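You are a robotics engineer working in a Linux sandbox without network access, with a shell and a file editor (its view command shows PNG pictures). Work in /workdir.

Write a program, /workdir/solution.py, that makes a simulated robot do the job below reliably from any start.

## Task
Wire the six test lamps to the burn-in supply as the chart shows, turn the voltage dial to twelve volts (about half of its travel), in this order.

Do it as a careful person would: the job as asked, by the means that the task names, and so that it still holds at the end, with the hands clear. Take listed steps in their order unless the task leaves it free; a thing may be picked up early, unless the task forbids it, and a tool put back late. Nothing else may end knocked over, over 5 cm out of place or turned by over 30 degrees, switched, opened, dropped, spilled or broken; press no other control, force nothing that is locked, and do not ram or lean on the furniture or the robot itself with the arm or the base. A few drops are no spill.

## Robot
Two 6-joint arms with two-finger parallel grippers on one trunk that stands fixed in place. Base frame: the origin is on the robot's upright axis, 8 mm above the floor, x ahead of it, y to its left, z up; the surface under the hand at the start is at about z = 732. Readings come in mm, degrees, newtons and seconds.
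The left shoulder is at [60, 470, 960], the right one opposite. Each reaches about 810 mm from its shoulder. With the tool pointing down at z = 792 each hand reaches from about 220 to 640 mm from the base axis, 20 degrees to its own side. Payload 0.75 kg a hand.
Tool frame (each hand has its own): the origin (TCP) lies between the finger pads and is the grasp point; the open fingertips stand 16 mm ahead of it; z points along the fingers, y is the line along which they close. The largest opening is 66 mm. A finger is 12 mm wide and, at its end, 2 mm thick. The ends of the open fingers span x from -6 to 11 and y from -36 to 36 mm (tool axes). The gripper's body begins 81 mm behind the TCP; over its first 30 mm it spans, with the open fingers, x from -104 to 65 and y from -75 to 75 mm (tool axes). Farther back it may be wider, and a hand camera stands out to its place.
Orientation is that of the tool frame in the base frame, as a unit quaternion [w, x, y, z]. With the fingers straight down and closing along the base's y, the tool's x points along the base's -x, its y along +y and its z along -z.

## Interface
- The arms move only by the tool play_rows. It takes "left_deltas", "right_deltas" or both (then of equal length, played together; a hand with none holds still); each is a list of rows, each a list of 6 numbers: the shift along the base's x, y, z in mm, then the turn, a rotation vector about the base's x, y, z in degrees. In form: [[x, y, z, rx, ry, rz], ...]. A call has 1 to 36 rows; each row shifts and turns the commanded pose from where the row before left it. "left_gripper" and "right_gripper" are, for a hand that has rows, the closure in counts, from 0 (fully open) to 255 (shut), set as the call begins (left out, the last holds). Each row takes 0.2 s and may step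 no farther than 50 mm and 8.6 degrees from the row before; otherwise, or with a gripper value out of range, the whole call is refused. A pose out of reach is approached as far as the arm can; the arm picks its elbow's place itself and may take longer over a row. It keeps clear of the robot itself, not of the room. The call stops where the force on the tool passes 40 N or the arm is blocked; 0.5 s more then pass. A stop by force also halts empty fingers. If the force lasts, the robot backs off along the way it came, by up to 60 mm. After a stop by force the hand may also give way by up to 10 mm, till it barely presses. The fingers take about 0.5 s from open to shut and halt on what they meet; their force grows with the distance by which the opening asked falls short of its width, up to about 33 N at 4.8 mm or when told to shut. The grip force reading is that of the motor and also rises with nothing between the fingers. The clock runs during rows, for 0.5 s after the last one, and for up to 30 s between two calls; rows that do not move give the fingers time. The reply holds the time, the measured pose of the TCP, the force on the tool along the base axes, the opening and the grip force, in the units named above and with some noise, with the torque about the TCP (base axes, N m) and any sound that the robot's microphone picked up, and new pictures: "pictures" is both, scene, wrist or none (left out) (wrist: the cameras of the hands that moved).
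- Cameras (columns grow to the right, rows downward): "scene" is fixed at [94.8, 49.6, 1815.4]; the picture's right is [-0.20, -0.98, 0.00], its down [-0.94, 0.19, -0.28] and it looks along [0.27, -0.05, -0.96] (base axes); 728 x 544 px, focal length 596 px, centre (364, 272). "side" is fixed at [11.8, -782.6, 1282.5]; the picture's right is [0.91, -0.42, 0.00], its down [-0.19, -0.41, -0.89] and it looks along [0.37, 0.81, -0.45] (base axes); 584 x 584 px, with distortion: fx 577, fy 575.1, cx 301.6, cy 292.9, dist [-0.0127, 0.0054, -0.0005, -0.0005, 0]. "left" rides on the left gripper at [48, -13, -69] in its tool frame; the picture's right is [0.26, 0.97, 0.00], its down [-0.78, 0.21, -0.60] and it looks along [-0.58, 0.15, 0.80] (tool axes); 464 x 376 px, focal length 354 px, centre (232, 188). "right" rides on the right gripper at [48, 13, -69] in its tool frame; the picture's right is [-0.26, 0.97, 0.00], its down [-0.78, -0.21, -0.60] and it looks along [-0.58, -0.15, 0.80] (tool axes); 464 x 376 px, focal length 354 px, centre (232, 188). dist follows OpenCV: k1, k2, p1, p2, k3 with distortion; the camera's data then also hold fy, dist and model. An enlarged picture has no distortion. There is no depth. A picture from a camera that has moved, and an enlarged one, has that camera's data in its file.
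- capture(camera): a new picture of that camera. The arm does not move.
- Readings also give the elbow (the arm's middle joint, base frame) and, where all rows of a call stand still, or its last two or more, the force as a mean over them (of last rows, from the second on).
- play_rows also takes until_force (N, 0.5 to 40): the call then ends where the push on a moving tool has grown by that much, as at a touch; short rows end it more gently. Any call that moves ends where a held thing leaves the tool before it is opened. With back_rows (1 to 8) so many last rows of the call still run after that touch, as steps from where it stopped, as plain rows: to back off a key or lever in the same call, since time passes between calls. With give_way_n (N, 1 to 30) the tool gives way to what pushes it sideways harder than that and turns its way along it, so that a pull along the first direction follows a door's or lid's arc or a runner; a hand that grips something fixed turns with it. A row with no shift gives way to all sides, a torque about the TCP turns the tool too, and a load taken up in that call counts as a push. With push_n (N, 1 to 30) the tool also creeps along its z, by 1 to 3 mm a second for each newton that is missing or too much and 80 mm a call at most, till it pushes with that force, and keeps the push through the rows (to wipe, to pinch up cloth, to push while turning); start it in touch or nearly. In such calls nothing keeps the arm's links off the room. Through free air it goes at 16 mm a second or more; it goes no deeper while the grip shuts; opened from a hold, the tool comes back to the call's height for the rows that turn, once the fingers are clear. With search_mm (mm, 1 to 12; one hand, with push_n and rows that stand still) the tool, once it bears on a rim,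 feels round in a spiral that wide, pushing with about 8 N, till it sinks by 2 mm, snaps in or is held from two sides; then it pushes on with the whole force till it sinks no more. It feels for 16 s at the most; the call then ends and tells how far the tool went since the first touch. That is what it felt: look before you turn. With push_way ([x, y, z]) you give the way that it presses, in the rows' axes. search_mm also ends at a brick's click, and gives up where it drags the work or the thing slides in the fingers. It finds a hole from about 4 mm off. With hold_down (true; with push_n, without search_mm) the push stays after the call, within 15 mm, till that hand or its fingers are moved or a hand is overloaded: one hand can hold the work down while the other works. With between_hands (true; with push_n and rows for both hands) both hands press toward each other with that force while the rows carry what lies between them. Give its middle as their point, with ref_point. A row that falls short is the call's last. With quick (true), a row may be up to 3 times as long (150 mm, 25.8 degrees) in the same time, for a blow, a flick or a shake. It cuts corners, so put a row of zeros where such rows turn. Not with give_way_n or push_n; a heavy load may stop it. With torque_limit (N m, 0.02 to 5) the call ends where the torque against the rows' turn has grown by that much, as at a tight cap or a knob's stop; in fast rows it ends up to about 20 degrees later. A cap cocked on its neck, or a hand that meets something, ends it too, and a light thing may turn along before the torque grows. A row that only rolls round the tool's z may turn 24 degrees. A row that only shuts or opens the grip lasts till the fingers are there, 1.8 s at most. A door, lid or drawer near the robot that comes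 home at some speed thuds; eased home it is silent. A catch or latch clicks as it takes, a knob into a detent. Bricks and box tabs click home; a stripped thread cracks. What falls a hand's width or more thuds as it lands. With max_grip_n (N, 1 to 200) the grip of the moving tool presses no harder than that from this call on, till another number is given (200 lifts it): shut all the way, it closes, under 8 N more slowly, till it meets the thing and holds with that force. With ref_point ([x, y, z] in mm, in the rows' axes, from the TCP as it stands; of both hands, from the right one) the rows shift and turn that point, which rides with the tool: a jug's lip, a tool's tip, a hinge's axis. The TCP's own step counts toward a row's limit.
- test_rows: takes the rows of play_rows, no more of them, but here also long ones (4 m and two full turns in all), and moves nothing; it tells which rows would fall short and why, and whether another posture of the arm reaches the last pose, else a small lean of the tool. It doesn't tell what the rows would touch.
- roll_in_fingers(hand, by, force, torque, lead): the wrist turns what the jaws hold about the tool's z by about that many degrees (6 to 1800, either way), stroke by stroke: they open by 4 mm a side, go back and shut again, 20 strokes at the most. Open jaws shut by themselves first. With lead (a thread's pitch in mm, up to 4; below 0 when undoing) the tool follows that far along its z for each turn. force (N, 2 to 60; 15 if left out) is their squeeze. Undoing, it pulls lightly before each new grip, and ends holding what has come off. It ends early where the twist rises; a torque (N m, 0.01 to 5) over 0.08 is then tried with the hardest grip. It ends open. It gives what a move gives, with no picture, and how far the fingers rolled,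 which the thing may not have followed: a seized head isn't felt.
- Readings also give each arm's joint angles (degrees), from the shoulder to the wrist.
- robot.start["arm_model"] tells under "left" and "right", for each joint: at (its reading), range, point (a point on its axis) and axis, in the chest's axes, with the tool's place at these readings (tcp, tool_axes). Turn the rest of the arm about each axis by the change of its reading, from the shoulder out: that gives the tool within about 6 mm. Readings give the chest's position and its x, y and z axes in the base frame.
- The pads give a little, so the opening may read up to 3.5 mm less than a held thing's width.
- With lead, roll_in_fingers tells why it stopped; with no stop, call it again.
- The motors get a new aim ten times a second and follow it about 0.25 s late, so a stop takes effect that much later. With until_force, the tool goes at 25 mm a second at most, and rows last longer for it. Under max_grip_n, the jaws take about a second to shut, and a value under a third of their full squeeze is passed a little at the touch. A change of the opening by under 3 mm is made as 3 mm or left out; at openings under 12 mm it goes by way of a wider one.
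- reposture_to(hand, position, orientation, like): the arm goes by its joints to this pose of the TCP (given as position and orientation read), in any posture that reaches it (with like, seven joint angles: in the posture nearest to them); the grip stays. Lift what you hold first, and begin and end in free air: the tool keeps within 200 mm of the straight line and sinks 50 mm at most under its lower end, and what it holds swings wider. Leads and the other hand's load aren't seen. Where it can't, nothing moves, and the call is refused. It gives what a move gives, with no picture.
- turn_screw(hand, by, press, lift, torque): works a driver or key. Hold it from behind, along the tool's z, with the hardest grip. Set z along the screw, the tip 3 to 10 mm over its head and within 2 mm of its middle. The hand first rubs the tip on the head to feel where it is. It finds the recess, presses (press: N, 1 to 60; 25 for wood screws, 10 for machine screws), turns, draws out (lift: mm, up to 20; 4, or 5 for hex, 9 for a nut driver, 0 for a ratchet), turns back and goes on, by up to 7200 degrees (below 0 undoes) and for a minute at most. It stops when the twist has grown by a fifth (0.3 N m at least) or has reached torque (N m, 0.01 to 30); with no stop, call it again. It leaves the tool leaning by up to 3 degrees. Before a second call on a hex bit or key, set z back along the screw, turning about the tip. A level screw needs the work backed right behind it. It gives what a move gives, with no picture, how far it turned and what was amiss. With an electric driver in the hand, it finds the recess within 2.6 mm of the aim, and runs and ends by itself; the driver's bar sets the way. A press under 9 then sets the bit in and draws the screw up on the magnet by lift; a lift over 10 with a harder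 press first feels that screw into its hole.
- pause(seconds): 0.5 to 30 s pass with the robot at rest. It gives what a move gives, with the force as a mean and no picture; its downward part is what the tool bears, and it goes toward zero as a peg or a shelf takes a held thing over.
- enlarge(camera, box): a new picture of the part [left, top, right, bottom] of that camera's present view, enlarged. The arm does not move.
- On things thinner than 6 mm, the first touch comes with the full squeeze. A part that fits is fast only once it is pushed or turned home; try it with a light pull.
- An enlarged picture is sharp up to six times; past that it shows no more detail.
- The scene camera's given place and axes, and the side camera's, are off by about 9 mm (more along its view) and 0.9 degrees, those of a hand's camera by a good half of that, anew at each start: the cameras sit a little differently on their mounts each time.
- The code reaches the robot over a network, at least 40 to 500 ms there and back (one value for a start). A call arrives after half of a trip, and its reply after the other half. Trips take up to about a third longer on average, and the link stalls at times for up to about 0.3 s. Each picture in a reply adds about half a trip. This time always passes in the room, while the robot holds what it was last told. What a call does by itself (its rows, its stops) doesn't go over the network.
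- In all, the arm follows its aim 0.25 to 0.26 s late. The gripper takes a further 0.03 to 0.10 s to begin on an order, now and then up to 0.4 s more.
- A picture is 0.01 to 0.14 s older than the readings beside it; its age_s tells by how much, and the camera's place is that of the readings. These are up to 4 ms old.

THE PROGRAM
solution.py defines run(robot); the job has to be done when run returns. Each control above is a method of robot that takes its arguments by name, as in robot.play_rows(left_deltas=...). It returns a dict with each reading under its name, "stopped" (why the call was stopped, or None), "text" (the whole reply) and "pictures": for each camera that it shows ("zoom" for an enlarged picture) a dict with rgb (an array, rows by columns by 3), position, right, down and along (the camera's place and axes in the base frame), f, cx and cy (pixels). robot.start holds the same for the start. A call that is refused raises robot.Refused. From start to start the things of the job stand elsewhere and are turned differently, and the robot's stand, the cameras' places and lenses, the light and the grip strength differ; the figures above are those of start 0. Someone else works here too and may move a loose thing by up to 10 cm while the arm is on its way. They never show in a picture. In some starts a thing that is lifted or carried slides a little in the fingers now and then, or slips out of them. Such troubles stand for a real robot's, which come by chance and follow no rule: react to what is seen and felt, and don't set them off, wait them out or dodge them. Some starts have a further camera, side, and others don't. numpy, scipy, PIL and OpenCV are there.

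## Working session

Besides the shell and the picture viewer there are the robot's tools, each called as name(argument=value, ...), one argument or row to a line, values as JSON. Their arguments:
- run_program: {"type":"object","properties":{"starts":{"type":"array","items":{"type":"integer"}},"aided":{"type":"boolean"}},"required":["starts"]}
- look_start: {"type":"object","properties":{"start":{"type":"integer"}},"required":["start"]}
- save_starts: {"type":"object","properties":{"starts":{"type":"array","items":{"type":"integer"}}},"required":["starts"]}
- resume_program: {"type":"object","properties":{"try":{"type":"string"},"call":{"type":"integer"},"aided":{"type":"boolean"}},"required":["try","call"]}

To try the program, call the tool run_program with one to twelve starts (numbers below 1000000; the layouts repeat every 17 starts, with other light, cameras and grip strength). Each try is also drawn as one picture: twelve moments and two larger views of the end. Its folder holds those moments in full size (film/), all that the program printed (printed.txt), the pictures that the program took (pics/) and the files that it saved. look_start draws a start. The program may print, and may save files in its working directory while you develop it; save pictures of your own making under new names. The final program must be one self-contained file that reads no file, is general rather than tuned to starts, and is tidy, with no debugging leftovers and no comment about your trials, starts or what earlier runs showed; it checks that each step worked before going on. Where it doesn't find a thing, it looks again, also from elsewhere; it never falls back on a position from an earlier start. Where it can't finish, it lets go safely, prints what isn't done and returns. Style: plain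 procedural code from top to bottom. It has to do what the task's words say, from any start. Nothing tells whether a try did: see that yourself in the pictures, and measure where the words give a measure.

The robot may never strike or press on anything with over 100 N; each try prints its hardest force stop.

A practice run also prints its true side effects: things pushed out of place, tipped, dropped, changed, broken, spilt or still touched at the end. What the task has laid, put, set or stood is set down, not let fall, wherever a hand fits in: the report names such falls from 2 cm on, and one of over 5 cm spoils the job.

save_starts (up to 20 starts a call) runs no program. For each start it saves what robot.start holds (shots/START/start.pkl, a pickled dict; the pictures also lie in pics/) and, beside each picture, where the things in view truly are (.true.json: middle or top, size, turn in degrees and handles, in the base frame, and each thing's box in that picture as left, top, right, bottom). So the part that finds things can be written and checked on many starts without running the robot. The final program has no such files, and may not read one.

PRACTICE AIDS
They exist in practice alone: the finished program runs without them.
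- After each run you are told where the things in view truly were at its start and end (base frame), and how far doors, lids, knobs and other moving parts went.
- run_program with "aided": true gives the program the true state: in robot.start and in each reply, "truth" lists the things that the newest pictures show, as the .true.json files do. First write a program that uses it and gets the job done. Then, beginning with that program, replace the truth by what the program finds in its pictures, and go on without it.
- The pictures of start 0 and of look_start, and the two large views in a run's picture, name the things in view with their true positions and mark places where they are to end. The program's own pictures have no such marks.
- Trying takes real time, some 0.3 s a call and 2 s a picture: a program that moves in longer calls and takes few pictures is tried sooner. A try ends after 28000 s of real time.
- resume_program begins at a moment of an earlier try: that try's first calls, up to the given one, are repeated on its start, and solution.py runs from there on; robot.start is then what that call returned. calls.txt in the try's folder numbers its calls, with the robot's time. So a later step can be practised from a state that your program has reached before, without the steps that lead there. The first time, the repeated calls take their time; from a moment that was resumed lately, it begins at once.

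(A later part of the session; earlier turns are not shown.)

```bash
cd /workdir && cat src/a_base.py src/b_arm.py
```

```text
"""Wires the six test lamps to the burn-in supply, then sets its dial to twelve volts.

Lengths are in mm and poses are 4x4 matrices. Places are in the bench frame unless said
otherwise: its origin lies on the bench under the middle of the supply's front face, x points
into that face, y to the left and z up. A plug's own frame has its origin in the middle of its
body and x along its pin.
"""
from collections import Counter
from types import SimpleNamespace

import cv2
import numpy as np
from numpy.linalg import inv, norm
from scipy.optimize import least_squares, linear_sum_assignment
from scipy.sparse import diags
from scipy.sparse.csgraph import dijkstra
from scipy.spatial.transform import Rotation
import sys; sys.path.insert(0, '/workdir'); from hooks import *  #DEV

X, Y, Z = np.eye(3)

COLOURS = ("red", "yellow", "green", "blue", "white", "black")
HOLDERS, OUTPUTS = "ABCDEF", "123456"

# The rig: the supply and the lamp holders are screwed down in one row.
SOCKET_Y = {"A": 390., "B": 295., "C": 200., "D": -200., "E": -295., "F": -390.,
            "1": 105., "2": 63., "3": 21., "4": -21., "5": -63., "6": -105.}
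SOCKET_Z, SOCKET_RADIUS = 45., 3.3
FACE_FOOT, BAND_FOOT, BAND_TOP, BOX_TOP = 5.1, 58.1, 85.45, 87.
FACES = [(0., 138.4)] + [(SOCKET_Y[name], 31.4) for name in HOLDERS]
BENCH_FRONT, BENCH_SIDE, WALL, USUAL_HEIGHT = -245., 645., 675., 738.

# A plug, measured from the middle of its body.
PLUG_HALF = np.array([14., 6.5, 6.5])
PIN_END = 24.
# A lead that lies stretched out, from the middle of one plug to the middle of the other.
LEAD_LENGTH = 495.
# A pin that has got this far past the front of a box is in the bore of its socket.
BORE_DEPTH = 4.

# The tool's frame is taken between the ends of the fingers; this is their place from the TCP.
FINGERTIPS = np.array([3.5, 0., 16.5])
STILL = [0.] * 6


# ---------------------------------------------------------------- geometry

def unit(vectors):
    return vectors / np.maximum(norm(vectors, axis=-1, keepdims=True), 1e-9)


def grid(*axes):
    """Every combination of the axes' values, one to a row."""
    return np.stack(np.meshgrid(*axes, indexing="ij"), -1).reshape(-1, len(axes)).astype(float)


def spin(axis, angle):
    """Rotation matrices about the coordinate axis with this index."""
    i, j = (axis + 1) % 3, (axis + 2) % 3
    matrix = np.zeros(np.shape(angle) + (3, 3))
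    matrix[..., axis, axis] = 1
    matrix[..., i, i] = matrix[..., j, j] = np.cos(angle)
    matrix[..., j, i], matrix[..., i, j] = np.sin(angle), -np.sin(angle)
    return matrix


def turn(vector):
    return Rotation.from_rotvec(vector).as_matrix()


def turn_between(first, second):
    """The rotation vector that takes the first pose's axes to the second's."""
    return Rotation.from_matrix(second[..., :3, :3] @ first[..., :3, :3].swapaxes(-1, -2)).as_rotvec()


def frame(position=(0, 0, 0), rotation=np.eye(3)):
    pose = np.zeros(np.broadcast_shapes(np.shape(position)[:-1], np.shape(rotation)[:-2]) + (4, 4))
    pose[..., :3, :3], pose[..., :3, 3], pose[..., 3, 3] = rotation, position, 1
    return pose


def place(pose):
    return pose[..., :3, 3]


def shifted(pose, shift):
    return frame(shift) @ pose


def transform(pose, points):
    return np.asarray(points, float) @ pose[..., :3, :3].swapaxes(-1, -2) + pose[..., None, :3, 3]


def difference(first, second):
    """Shift and rotation vector from the first pose to the second."""
    return np.concatenate([place(second) - place(first), turn_between(first, second)], -1)


def heading(pose):
    return np.arctan2(pose[..., 1, 0], pose[..., 0, 0])


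def attitude(yaw, tilt, roll=0.):
    """Tool axes: fingers down, tilted forward, rolled sideways, then turned (degrees)."""
    return spin(2, np.radians(yaw)) @ spin(0, np.radians(roll)) @ spin(1, np.radians(180 - tilt))


# ---------------------------------------------------------------- pictures

def reported_pose(picture):
    axes = np.transpose([picture["right"], picture["down"], picture["along"]])
    return frame(picture["position"], Rotation.from_matrix(axes).as_matrix())


def make_view(picture, pose):
    """A picture with its camera's pose; `clear` marks the pixels that the robot does not cover."""
    rgb = np.ascontiguousarray(picture["rgb"], np.uint8)
    return SimpleNamespace(rgb=rgb, pose=pose, focal=picture["f"], clear=np.ones(rgb.shape[:2], np.float32),
                           centre=np.array([picture["cx"], picture["cy"]]) - .5)


def reposed(view, pose):
    return SimpleNamespace(**{**vars(view), "pose": pose})


def project(view, points):
    local = (np.asarray(points, float) - place(view.pose)) @ view.pose[:3, :3]
    return local[..., :2] / np.maximum(local[..., 2:], 1.) * view.focal + view.centre


def sample(image, pixels):
    """The image's values at these pixels; zero outside it."""
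    count = pixels.size // 2
    table = np.zeros((count // 1024 + 1, 1024, 2), np.float32)
    table.reshape(-1, 2)[:count] = pixels.reshape(-1, 2)
    values = cv2.remap(image, table, None, cv2.INTER_LINEAR, borderMode=cv2.BORDER_CONSTANT)
    return values.reshape((-1,) + image.shape[2:])[:count].reshape(pixels.shape[:-1] + image.shape[2:])


def hide(view, points):
    """Marks what a convex thing with these corners covers."""
    cv2.fillConvexPoly(view.clear, cv2.convexHull(project(view, points).astype(np.int32)), 0)


def blurred(image, sigma):
    return cv2.GaussianBlur(image.astype(np.float32), (0, 0), sigma)


def ramp(values, zero, one):
    return np.clip((values - zero) / (one - zero), 0, 1)


def enlarge(job, camera, view, points):
    """An enlarged view of these points, from a camera that has not moved since it took the view."""
    pixels, size = project(view, points), np.array(view.rgb.shape[1::-1])
    low = np.clip(pixels.min(0), 0, size - 40)
    high = np.clip(pixels.max(0), low + 40, size)
    reply = job.robot.enlarge(camera=camera, box=[int(edge) for edge in (*low, *high)])
    return make_view(reply["pictures"]["zoom"], view.pose)


# ---------------------------------------------------------------- arms

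# How far each joint's aim has to lead it before friction lets it go.
DEAD_BAND = np.radians([.15, 1.05, .33, .1, .15, .15])
# Give of each joint under load, in radians for a N mm.
GIVE = np.radians(1e-3) / np.array([2.4, 7.7, 6.1, 3., 4.2, 2.])
# Spread of an arm's unknowns: joint offsets, sag of four joints, shift and turn of its camera.
ERROR_SPREAD = np.array([.02] * 3 + [.06] * 3 + [.03] * 4 + [6.] * 3 + [.01] * 3)


def read_pose(reply, name):
    w, x, y, z = reply[name + "_orientation"]
    return frame(reply[name + "_position"], Rotation.from_quat([x, y, z, w]).as_matrix())


def make_arm(start, name, side):
    model = start["arm_model"][name]
    chain = np.array([model["point"][1], model["point"][3], model["point"][5], model["tcp"]])
    tool = read_pose(start, name) @ frame(FINGERTIPS)
    arm = SimpleNamespace(name=name, side=side, shoulder=chain[0] + start["chest position"],
                          links=norm(np.diff(chain, axis=0), axis=1), lead=np.zeros(6),
                          error=np.zeros(len(ERROR_SPREAD)), sightings=[], finger_fit=None,
                          mount=inv(tool) @ reported_pose(start["pictures"][name]))
    read_arm(arm, start)
    return arm


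def read_arm(arm, reply):
    arm.joints = inverse_kinematics(arm, read_pose(reply, arm.name))
    arm.width = reply[arm.name + "_width"]
    arm.force = np.array(reply.get(arm.name + "_mean force", reply[arm.name + "_wrist_force"]))


def kinematics(arm, joints):
    """The TCP's pose in the base frame."""
    waist, shoulder, elbow, roll, pitch, twist = np.moveaxis(joints, -1, 0)
    upper = spin(2, waist) @ spin(1, shoulder)
    fore = upper @ spin(1, elbow)
    hand = fore @ spin(2, roll) @ spin(1, pitch) @ spin(2, twist)
    reach = sum(length * link[..., 2] for length, link in zip(arm.links, (upper, fore, hand)))
    return frame(arm.shoulder + reach, hand)


def inverse_kinematics(arm, pose):
    """The joints for a pose in the base frame; the elbow is straight if it is out of reach."""
    upper, fore, hand = arm.links
    x, y, z = np.moveaxis(place(pose) - hand * pose[..., :3, 2] - arm.shoulder, -1, 0)
    waist = np.arctan2(y, x)
    elbow = np.arccos(np.clip((x * x + y * y + z * z - upper ** 2 - fore ** 2) / (2 * upper * fore), -1, 1))
    shoulder = np.arctan2(np.hypot(x, y), z) - np.arctan2(fore * np.sin(elbow), upper + fore * np.cos(elbow))
    wrist = spin(1, -shoulder - elbow) @ spin(2, -waist) @ pose[..., :3, :3]
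    return np.stack([waist, shoulder, elbow, np.arctan2(wrist[..., 1, 2], wrist[..., 0, 2]),
                     np.arccos(np.clip(wrist[..., 2, 2], -1, 1)),
                     np.arctan2(wrist[..., 2, 1], -wrist[..., 2, 0])], -1)


def joint_errors(arm, joints):
    """How far the joints truly stand from their readings: an offset, and sag under the arm's weight."""
    nudged = joints[..., None, :] + np.eye(6) * 1e-4
    lever = (kinematics(arm, nudged)[..., 2, 3] - kinematics(arm, joints)[..., None, 2, 3]) / 1e-4
    return arm.error[:6] + np.r_[0, arm.error[6:10], 0] * lever / 500


def bench_pose(job):
    return frame(job.bench[:3], spin(2, job.bench[3]))


def tool_pose(job, arm, joints=None):
    """Where the tool truly is at these readings, or at the present ones."""
    joints = arm.joints if joints is None else joints
    return inv(bench_pose(job)) @ kinematics(arm, joints + joint_errors(arm, joints)) @ frame(FINGERTIPS)


def joints_for(job, arm, pose):
    """The readings at which the tool truly has this pose."""
    true = inverse_kinematics(arm, bench_pose(job) @ pose @ frame(-FINGERTIPS))
    return true - joint_errors(arm, true - joint_errors(arm, true))


def comfort(joints):
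    """Degrees left before a joint's end, a straight elbow or a straight wrist."""
    low, high = [-160, -80, 20, -160, 14, -168], [160, 78, 160, 160, 120, 168]
    return np.minimum(np.degrees(joints) - low, high - np.degrees(joints)).min(-1)


def camera_mount(arm):
    return frame(place(arm.mount) + arm.error[10:13], turn(arm.error[13:]) @ arm.mount[:3, :3])


def closure(opening):
    """The gripper's counts for an opening."""
    return int(np.clip(round(255 * (1 - opening / 66)), 0, 255))


def route(arm, start, end, step):
    """Joints along a straight line of the tool, with the wrist turning evenly.

    The wrist swings wide round the shoulder, as the elbow of a folded arm would stick out behind.
    """
    first, last = kinematics(arm, start), kinematics(arm, end)
    count = int(max(norm(place(last) - place(first)) / step, norm(turn_between(first, last)) / .11,
                    np.abs(end - start).max() / .16)) + 1
    poses = kinematics(arm, np.linspace(start, end, count + 1))
    poses[:, :3, 3] = np.linspace(place(first), place(last), count + 1)
    outward = (place(poses) - arm.links[2] * poses[:, :3, 2] - arm.shoulder) * [1, 1, 0]
    radii = norm(outward, axis=1, keepdims=True)
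    least = np.linspace(*np.minimum(radii[[0, -1]], 300) ** 4, count + 1) ** .25
    poses = shifted(poses, unit(outward) * np.maximum(least - radii, 0))
    return list(inverse_kinematics(arm, poses[1:]))


def rows_between(arm, first, second, least=1):
    row = difference(kinematics(arm, first), kinematics(arm, second))
    row[3:] = np.degrees(row[3:])
    parts = max(least, int(max(norm(row[:3]) / 48, norm(row[3:]) / 8.3)) + 1)
    return [(row / parts).tolist()] * parts


def rows_along(arm, path):
    """Rows that take the joints along the path, each joint led by its dead band; and the last lead."""
    rows, joints, lead = [], arm.joints, arm.lead
    for following in path:
        aim = joints + lead
        change = following - joints
        turning = (np.abs(change) > 4e-4) & (np.sign(change) * lead < DEAD_BAND - .002)
        joints, lead = following, np.where(turning, np.sign(change) * DEAD_BAND, lead)
        rows += rows_between(arm, aim, joints + lead)
    return rows, lead


def remaining_lead(arm, path, lead):
    """The lead after a path: a joint that has followed its aim has stopped near the edge of its dead band."""
    lag = path[-1] + lead - arm.joints
    moved = np.maximum(np.abs(arm.joints - path[0]), np.ptp(path, axis=0) - .03)
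    slid = ramp(moved, .001, .003) * ramp(moved, -.03, .015)
    return np.clip(lag + slid * (lead - lag), -DEAD_BAND - .001, DEAD_BAND + .001)


def send(job, rows, **options):
    """Plays rows, given by the arms' names, and takes the readings; tells why it stopped, if it did."""
    job.reply = job.robot.play_rows(**{name + "_deltas": deltas for name, deltas in rows.items()}, **options)
    job.sounds += job.reply.get("heard") or ""
    for arm in job.arms:
        read_arm(arm, job.reply)
    return job.reply["stopped"]


def play(job, paths, **options):
    """Plays joint paths, given as (arm, path) pairs, together; tells why it stopped, if it did."""
    plans = [(arm, [arm.joints, *path], *rows_along(arm, path)) for arm, path in paths]
    count = max(len(rows) for _, _, rows, _ in plans) + 2
    for first in range(0, count, 36):
        part = {arm.name: (rows + [STILL] * count)[first:min(first + 36, count)] for arm, _, rows, _ in plans}
        stopped = send(job, part, **options)
        if stopped:
            break
    for arm, path, _, lead in plans:
        arm.lead = np.zeros(6) if stopped else remaining_lead(arm, path, lead)
    return stopped


def nudge(job, arm, *changes):
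    """Shifts the joints' aim by each change in turn, whether or not they follow; tells why it stopped, if it did."""
    aims = np.cumsum([arm.joints + arm.lead, *changes], 0)
    rows = [row for first, second in zip(aims, aims[1:]) for row in rows_between(arm, first, second)]
    stopped = send(job, {arm.name: rows + [STILL]})
    arm.lead = np.zeros(6) if stopped else aims[-1] - arm.joints
    return stopped


def set_opening(job, arm, opening):
    return send(job, {arm.name: [STILL] * 4}, **{arm.name + "_gripper": closure(opening)})


def path_through(job, arm, poses, step=40.):
    path = [arm.joints]
    for pose in poses:
        path += route(arm, path[-1], joints_for(job, arm, pose), step)
    return path[1:]


def move(job, arm, *poses, step=40., opening=None, **options):
    """Takes the tool through these poses."""
    if opening is not None:
        options[arm.name + "_gripper"] = closure(opening)
    return play(job, [(arm, path_through(job, arm, poses, step))], **options)


def jacobian(job, arm, offset):
    """How a frame that rides with the tool shifts and turns with each joint."""
    nudged = tool_pose(job, arm, arm.joints + np.eye(6) * 1e-4)
    return difference(tool_pose(job, arm) @ offset, nudged @ offset).T / 1e-4


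def joint_steps(slopes, wishes, shoulder=True):
    """Joint changes for small shifts and turns, shifts first; without the stiff shoulder they are finer."""
    weights = np.array([1, 1, 1, 25, 25, 25])
    return (wishes * weights) @ np.linalg.pinv(weights[:, None] * slopes * [1, shoulder, 1, 1, 1, 1]).T


def settle(job, arm, target, offset=np.eye(4), tolerance=.6, tries=3):
    """Corrects what friction has left, for a frame that rides with the tool; the shoulder rests if it can."""
    for _ in range(tries):
        miss = difference(tool_pose(job, arm) @ offset, target)
        slopes = jacobian(job, arm, offset)
        change = joint_steps(slopes, miss, abs(joint_steps(slopes, miss)[1]) > .01)
        if norm(miss[:3]) < tolerance or np.abs(change).max() > .3 or play(job, [(arm, [arm.joints + change])]):
            return
```

```bash
cd /workdir && cat src/f_plan.py
```

```text
# ---------------------------------------------------------------- planning

PICK_OPENING = 23.
# How far the hand stops over a plug, and a pin before its socket, to be looked at.
HOVER, STANDOFF = 34., 26.
# The upper front corner of the plate that bears the arms, with a margin, in the base frame.
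STAND = np.array([190., 600., 840.])
# Within this distance from the bench's middle, a hand can turn any way without meeting the wall.
FREE_SIDE = 515.


def finger_points(side, opening):
    return np.array([(x, side * (opening / 2 + y), -up) for up in (0, 9, 18, 27, 37, 50, 66)
                     for x in np.linspace(-5.1 - .39 * up, 5.1 + .33 * up, 2 + min(up // 12, 2))
                     for y in (.1 * up, 1.5 + .42 * up)])


def hand_points(opening):
    """Points on the hand's surface: fingers, rail, housing, bracket, camera and wrist."""
    return np.vstack([finger_points(-1, opening), finger_points(1, opening),
                      grid([-28, -3, 22], np.linspace(-76, 76, 7), [-89, -113]),
                      grid([-42, 15], [-30, 0, 30], [-113, -152]), grid([-117, -90, -63], [-24, 0, 24], [-111, -155]),
                      grid([27, 63], [-35, 0, 35], [-86, -109]), grid([-30, 30], [-35, 35], [-216])])


def box_distance(points, low, high):
    beyond = np.maximum(low - points, points - high)
    return norm(np.maximum(beyond, 0), axis=-1) + np.minimum(beyond.max(-1), 0)


def off_nearest(points, names):
    """The points, with their y taken from the nearest of these sockets."""
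    lines = np.array([SOCKET_Y[name] for name in names])
    return points - lines[np.abs(points[..., 1:2] - lines).argmin(-1)][..., None] * Y


def clearance(job, poses, opening=PICK_OPENING):
    """For each pose of the tool, the room between the hand and the rig, the wired plugs, the stand or the wall."""
    local = hand_points(opening)
    points = transform(poses, local)
    at_holder = off_nearest(points, HOLDERS)
    lamp_radius = np.interp(points[..., 2], [103, 135], [15, 26])
    gaps = [box_distance(points, [0, -140, -50], [100, 140, BOX_TOP]),
            box_distance(at_holder, [0, -33, -50], [66, 33, BOX_TOP]),
            np.maximum(np.hypot(points[..., 0] - 33, at_holder[..., 1]) - lamp_radius, points[..., 2] - 141) - 2,
            box_distance(transform(bench_pose(job), points), -STAND, STAND),
            np.where(local[:, 2] < -60, points[..., 2] - 10, 100), WALL - np.abs(points[..., 1])]
    if job.wired:
        gaps.append(box_distance(off_nearest(points, job.wired), [-45, -7, 38], [0, 7, 52]))
    return np.min(gaps, 0).min(-1)


def elbow_room(job, arm, joints):
    """The room between the back of the elbow and the wall on the left."""
    elbows = arm.shoulder + spin(2, joints[:, 0]) @ spin(1, joints[:, 1]) @ [-95, 0, arm.links[0]]
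    return WALL - transform(inv(bench_pose(job)), elbows)[:, 1] - 10


def strain(job, arm, poses, opening=PICK_OPENING):
    """A cost for each pose of the tool: nought if it is easy, infinite if it is out of reach or collides."""
    joints = joints_for(job, arm, poses)
    ease = comfort(joints)
    room = np.zeros(ease.shape)
    room[ease > 0] = np.minimum(clearance(job, poses[ease > 0], opening), elbow_room(job, arm, joints[ease > 0]))
    return np.where(room > 2, 10 * ramp(ease, 18, 0) ** 2 + 8 * ramp(room, 9, 2), np.inf)


def handling_costs(job, arm, poses):
    """The costs of lifting or setting down a plug with the tool in these poses.

    A wrist that is wound past half a turn would twist the lead as it unwinds.
    """
    joints = joints_for(job, arm, poses)
    wound = np.abs(joints[..., 3] + joints[..., 5]) > np.pi
    return strain(job, arm, poses) + strain(job, arm, raised(poses)) + 80 * wound


def socket_pose(name, gap, roll=0.):
    """A plug's pose with its pin this far before a socket."""
    return frame((-PIN_END - gap, SOCKET_Y[name], SOCKET_Z), spin(0, np.radians(roll)))


def grip_pose(tilt, back, rise=0.):
    """The tool in a plug's frame, with the fingers crossing its axis this far behind its middle."""
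    angle = np.radians(tilt)
    depth = 5.3 - rise - 5.1 * np.abs(np.sin(angle))
    return frame(np.stack([depth * np.tan(angle) - back, 0 * depth, -depth], -1), attitude(0, tilt))


def raised(pose):
    """The tool's pose for travelling, above the leads and away from the rig and the wall."""
    return frame(np.clip(place(pose), [-np.inf, -FREE_SIDE, 80], [-70, FREE_SIDE, np.inf]), pose[..., :3, :3])


def covered(job, points, colours):
    """How much of the leads of these colours the last survey showed at these points."""
    plan = np.max([job.cover[colour] for colour in colours], 0)
    sights = points - place(job.scene_pose)
    level = points - sights * (points[..., 2:] - PLAN_Z) / sights[..., 2:]
    return sample(plan, level[..., 1::-1] - [PLAN_Y[0], PLAN_X[0]])


def crowding(job, end, points):
    """The share of each set of points that is covered by leads other than this one."""
    return covered(job, points, [colour for colour in COLOURS if colour != end.colour]).mean(-1)


def plug_distance(job, end, points):
    """How near each set of points comes to a loose plug of another lead."""
    gaps = [box_distance(transform(inv(other.plug), points), -PLUG_HALF - 6 * X, PLUG_HALF + 6 * X)
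            for other in job.ends if other.colour != end.colour]
    return np.min([np.full(points.shape[:-1], 999), *gaps], (0, -1))


def insertion_costs(job, arm, name, grips):
    """For each grip, the cost of its easiest way into a socket, and the roll about the pin for it.

    A nearly straight elbow is avoided: its friction reads as a force that stops the push.
    """
    rolls = arm.side * np.array([0, -8, -16, -24, -32, 10, 20])
    seated = socket_pose(name, -11, rolls) @ grips[..., None, :, :]
    elbows = np.degrees(joints_for(job, arm, seated)[..., 2])
    costs = strain(job, arm, seated) + strain(job, arm, shifted(seated, -(STANDOFF + 11) * X))
    costs += .25 * np.abs(rolls) + 10 * ramp(elbows, 62, 30)
    return costs.min(-1), rolls[costs.argmin(-1)]


def grasp_options(job, arm, end, backs, turns):
    """Ways for an arm to take a loose plug, each with its grip, its roll about the plug and a cost.

    The fingers stay above a cable that lies beside the plug, and shun other plugs and a cable that
    lies across it. After a setback the costs are shuffled, so that the next try differs from the last.
    """
    tilts, backs, turns = grid(range(10, 56, 5), backs, turns).T
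    rolls = np.array([0, -7, 7, -14, 14, -21, 21, -28, 28, -35, 35])[:, None]
    beside = grid(range(-6, 7, 2), [-13, -11, -9, 9, 11, 13], [-3]) + place(grip_pose(tilts, backs))[:, None] * X
    across = grid(range(-14, 9, 2), [-3, 0, 3], [7]) - backs[:, None, None] * X
    missed = job.misses[end.colour] > 0 and end.match > 0
    best_roll = 21 * missed * (-1) ** job.setbacks[end.socket]
    hemmed = ramp(crowding(job, end, transform(end.plug, beside)), .01, .06).clip(.7 * missed)
    crossed = ramp(crowding(job, end, transform(end.plug, across)), .02, .15)
    blocked = ramp(plug_distance(job, end, transform(end.plug, beside)), 2, -1)
    grips = grip_pose(tilts, backs, 3.6 * hemmed) @ frame(rotation=spin(2, turns))
    tools = end.plug @ frame(rotation=spin(0, np.radians(rolls))) @ grips
    costs = handling_costs(job, arm, tools) + .4 * np.abs(rolls - best_roll) + turns
    costs += .3 * strain(job, arm, tools @ frame(-HOVER * Z), PICK_OPENING + 6)
    costs += 15 * ramp(np.degrees(joints_for(job, arm, raised(tools))[..., 2]), 45, 20)
    costs += .15 * np.abs(tilts - 18) + .8 * np.abs(backs - 5) + hemmed * (4 + .3 * tilts) + 40 * crossed + 50 * blocked
    costs += 5 * job.setbacks[end.socket] * np.random.default_rng(job.setbacks[end.socket]).random(len(tilts))
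    return SimpleNamespace(grips=grips, rolls=rolls[costs.argmin(0), 0], costs=costs.min(0))


def cheapest(plans):
    return min(plans, key=lambda plan: plan.cost)


def plan_wiring(job, end):
    """The best way to take a loose plug straight to its socket; its cost is infinite if there is none."""
    plans = []
    for arm in job.arms:
        options = grasp_options(job, arm, end, [5, 8, 1], [0])
        costs = options.costs + insertion_costs(job, arm, end.socket, options.grips)[0]
        best = costs.argmin()
        plans.append(SimpleNamespace(cost=costs[best], arm=arm, end=end, spot=None,
                                     grip=options.grips[best], roll=options.rolls[best]))
    return cheapest(plans)


# The patch of bench that a plug and the fingers beside it need, in the plug's frame.
FOOTPRINT = grid(range(-20, 25, 3), range(-15, 16, 3), [0])


def spot_costs(job, end, spots):
    """How unfit these poses are for a plug to lie in, next to the other leads."""
    points = transform(spots, FOOTPRINT)
    return 120 * crowding(job, end, points) + 30 * ramp(plug_distance(job, end, points), 25, -5) ** 2


def free_spots(job, end):
    """Poses in which this plug could be laid down, with a cost for crowding and for wiring it from there."""
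    x, y, yaw = grid(range(-185, -100, 20), range(-520, 521, 20), range(-90, 91, 30)).T
    spots = frame(np.c_[x, y, np.full(len(x), PLUG_HALF[2])], spin(2, np.radians(yaw)))
    costs = spot_costs(job, end, spots) + .02 * np.abs(y - SOCKET_Y[end.socket]) + .1 * np.abs(yaw - 50 * end.side)
    for name in set(job.chart[end.colour]) & set(job.wired):
        costs[np.hypot(x, y - SOCKET_Y[name]) > 400 - end.inset] = np.inf
    grips = grip_pose(np.arange(15, 50, 10), 5)
    return spots, costs + np.min([strain(job, arm, spots[:, None] @ grips)
                                  + insertion_costs(job, arm, end.socket, grips)[0] for arm in job.arms], (0, 2))


def lanes(job, end):
    """Poses far out for a plug, with its lead stretched along that half of the bench, and their costs.

    The farther out a lead's socket on the supply is, the nearer to the rig it should lie.
    """
    x, y, slant = grid(range(-185, -44, 10), end.side * np.arange(500, 571, 10), range(-10, 11, 2)).T
    spots = frame(np.c_[x, y, np.full(len(x), PLUG_HALF[2])], spin(2, np.radians(90 * end.side + slant)))
    tails = spots @ frame(-LEAD_LENGTH * X)
    cable = transform(spots, grid(np.arange(-LEAD_LENGTH, 0, 5), range(-12, 13, 4), [0]))
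    outward = end.side * SOCKET_Y[job.chart[end.colour][1]]
    lane = np.interp(outward, [21, 105], [-160, -60])
    costs = spot_costs(job, end, spots) + spot_costs(job, end, tails)
    costs += 200 * crowding(job, end, cable) + 25 * ramp(plug_distance(job, end, cable[:, 3::7]), 32, 5)
    costs += .3 * np.abs(end.side * tails[:, 1, 3] - np.clip(outward - 10, 30, 85))
    costs += .15 * np.abs(tails[:, 0, 3] - lane) + .1 * np.abs(x - lane)
    return spots, costs + 40 * ramp(np.abs(tails[:, 0, 3] + 108), 53, 90)


def plan_laying(job, end, spots, costs):
    """The best way to take a loose plug to one of these spots, which have these costs."""
    plans, chosen = [], np.argsort(costs)[:250]
    spots, costs = spots[chosen], costs[chosen]
    for arm in job.arms:
        options = grasp_options(job, arm, end, [5, 9, -2, -8, 20], [0, np.pi])
        for best in np.argsort(options.costs)[:6]:
            tools = spots @ options.grips[best]
            totals = options.costs[best] + costs + handling_costs(job, arm, tools)
            plans.append(SimpleNamespace(cost=totals.min(), arm=arm, end=end, spot=spots[totals.argmin()],
                                         grip=options.grips[best], roll=options.rolls[best]))
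    return cheapest(plans)


def plan_relay(job, end):
    """The best way to lay a plug on a free spot."""
    spots, costs = free_spots(job, end)
    return plan_laying(job, end, spots, costs + .03 * norm(place(spots) - place(end.plug), axis=1) + 30)


def pose_along(course, index):
    """A pose on a cable's course that points toward its start."""
    way = course[index - 6] - course[index + 6]
    return frame(course[index - 2:index + 3].mean(0), spin(2, np.arctan2(way[1], way[0])))


def plan_tugs(job, end):
    """Ways to draw a plug that cannot be taken into the open, by the lead's other end or by its cable."""
    holds = [SimpleNamespace(**{**vars(end), "plug": pose_along(end.course, index), "inset": 2.2 * index, "match": 0})
             for index in range(22, min(len(end.course) - 15, 110), 12)]
    shuffle = np.random.default_rng(job.setbacks[end.socket])
    plans = []
    for hold in other_ends(job, end) + holds:
        spots, costs = free_spots(job, hold)
        pulls = norm(place(spots) - place(end.plug), axis=1) - norm(place(hold.plug) - place(end.plug))
        costs += 50 + 60 * ramp(pulls, 80, 30) + .03 * np.abs(pulls) + 8 * job.misses[end.colour] * shuffle.random()
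        if hold.inset:
            costs += .15 * hold.inset + 3 * spot_costs(job, hold, hold.plug[None])
        plans.append(plan_laying(job, hold, spots, np.where(pulls > 25, costs, np.inf)))
    return plans


def other_ends(job, end):
    """The other end of the same lead, if it is loose."""
    return [other for other in job.ends if other.colour == end.colour and other.socket != end.socket]


def tail_of(job, end):
    """Where a lead's other end is; if it is hidden, where it would lie with the lead stretched out."""
    stops = [place(socket_pose(name, 30)) for name in job.chart[end.colour] if name in job.wired]
    stops += [place(other.plug) for other in other_ends(job, end)]
    return stops[0] if stops else place(end.plug) - end.side * LEAD_LENGTH * Y


def is_blocking(job, colour):
    """Whether this lead lies on or by another one's plug for a lamp."""
    return any(colour in end.neighbours for end in job.ends if end.socket in HOLDERS)


def needs_drawing(job, end):
    """Whether this plug's lead reaches into the wrong half of the bench or, before any wiring, lies untidily."""
    here, there = place(end.plug), tail_of(job, end)
    touching = any(other.neighbours and end.colour in {other.colour, *other.neighbours} for other in job.ends)
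    if end.colour in job.wired.values():
        return False
    if end.side * (there[1] if end.socket in HOLDERS else -here[1]) < -10:
        return job.draws[end.colour] < 4
    if job.wired or any(other.neighbours for other in job.ends if other.socket == job.chart[end.colour][0]):
        return False
    if is_blocking(job, end.colour) or abs(here[1] - there[1]) < 300 or min(here[0], there[0]) < BENCH_FRONT + 35:
        return job.draws[end.colour] < 3
    return touching and job.draws[end.colour] < 2


DRAW, SUPPLY, HOLDER, WAIT = range(4)


def stage(job, end):
    """When a loose plug's turn comes.

    Each lead is first drawn out of the heap by its lamp's plug and laid in a lane on that half of the bench,
    so that no plug has to pass under a wired lead. The supply is wired next, and the lamp holders last.
    """
    if needs_drawing(job, end):
        return DRAW if end.socket in HOLDERS else WAIT
    return HOLDER if end.socket in HOLDERS else SUPPLY


def hindrance(job, end):
    """How much moving this plug now would upset the others whose turn has come as well.

    It would carry off leads that lie on or by it. Once wired, its lead runs out from the socket over
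    the others: that covers plugs near its line, and a plug that has to come back across that line
    would wind its lead round this one.
    """
    if stage(job, end) == DRAW:
        repeated = job.draws[end.colour] * (30 if is_blocking(job, end.colour) else 100)
        return 20 * sum(end.burdens.values()) + 150 * bool(end.neighbours) + repeated
    line, total = SOCKET_Y[end.socket], 0
    for other in job.ends:
        if other.colour != end.colour and stage(job, other) == stage(job, end):
            beyond = other.side * (other.plug[1, 3] - line)
            winds = ramp(beyond, -80, -30) * (other.side * (SOCKET_Y[other.socket] - line) < 0)
            buried = ramp(abs(beyond), 65, 45) * ramp(other.plug[0, 3], -100, -75)
            total += 40 * end.burdens[other.colour] + 50 * winds + 20 * ramp(abs(beyond), 100, 40) + 100 * buried
    return total


def plan_for(job, end):
    """The best thing to do with a loose plug."""
    if stage(job, end) == DRAW:
        return plan_laying(job, end, *lanes(job, end))
    plan = plan_wiring(job, end)
    return plan if plan.cost < 45 else cheapest([plan, plan_relay(job, end)])


def plan_next(job):
    """The next thing to do with a loose plug, or None. A lead that might fall off the bench goes early."""
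    ranked = []
    for end in job.ends:
        peril = ramp(min(end.plug[0, 3], tail_of(job, end)[0] + 3) - BENCH_FRONT, 25, 0)
        delay = hindrance(job, end) + 6 * job.setbacks[end.socket] ** 2 - 250 * peril
        ranked.append((delay + 200 * (end.match == 0) + 400 * stage(job, end), end))
    plans = []
    for delay, end in sorted(ranked, key=lambda entry: entry[0]):
        if plans and cheapest(plans).cost < delay:
            break
        plan = plan_for(job, end)
        plan.cost += 55 * (job.misses[end.colour] % 4)
        if plan.cost > 110:
            plan = cheapest([plan] + plan_tugs(job, end))
        plan.info = f"{end.colour}{end.socket}{'' if plan.spot is None else '*' + plan.end.socket}:{plan.cost:.0f}/{delay:.0f}"  #DEV
        plan.cost = .5 * plan.cost + delay
        plans.append(plan)
    note('ranks', *[plan.info for plan in plans])  #DEV
    return cheapest(plans) if plans and np.isfinite(cheapest(plans).cost) else None


def plan_look(job, arm, target, bearing, elevation, distance, avoid=None):
    """A pose from which the arm's camera sees a point between its open fingers, about as asked, or None."""
    yaws, tilts, aims, distances = grid(bearing + np.arange(-45, 46, 10), range(0, 51, 10), [-12, 8, 28],
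                                        distance * np.array([1, 1.2, 1.45, 1.75, 2.1, 2.5])).T
    axes, eye = attitude(yaws, tilts), place(camera_mount(arm))
    sights = (axes @ unit(-aims[:, None] * X - eye)[..., None])[..., 0]
    poses = frame(target - distances[:, None] * sights - axes @ eye, axes)
    costs = (((np.degrees(np.arctan2(sights[:, 1], sights[:, 0])) - bearing) / 7) ** 2
             + ((np.degrees(np.arcsin(-sights[:, 2])) - elevation) / 4) ** 2 + 8 * distances / distance)
    to_stand = (transform(bench_pose(job), [target])[0, 0] - STAND[0]) / np.maximum(sights[:, 0], .01)
    over_stand = job.bench[2] + target[2] - to_stand * sights[:, 2] > STAND[2] + 10
    usable = np.flatnonzero(over_stand & (poses[:, 2, 3] > 63) & (comfort(joints_for(job, arm, poses)) > 0))
    usable = usable[np.argsort(costs[usable])[:400]]
    costs = costs[usable] + strain(job, arm, poses[usable], 66)
    for pose in poses[usable[np.argsort(costs)[:np.isfinite(costs).sum()]]]:
        if avoid is None or norm(transform(pose, hand_points(66))[:, None] - avoid, axis=2).min() > 55:
            return pose
    return None
```

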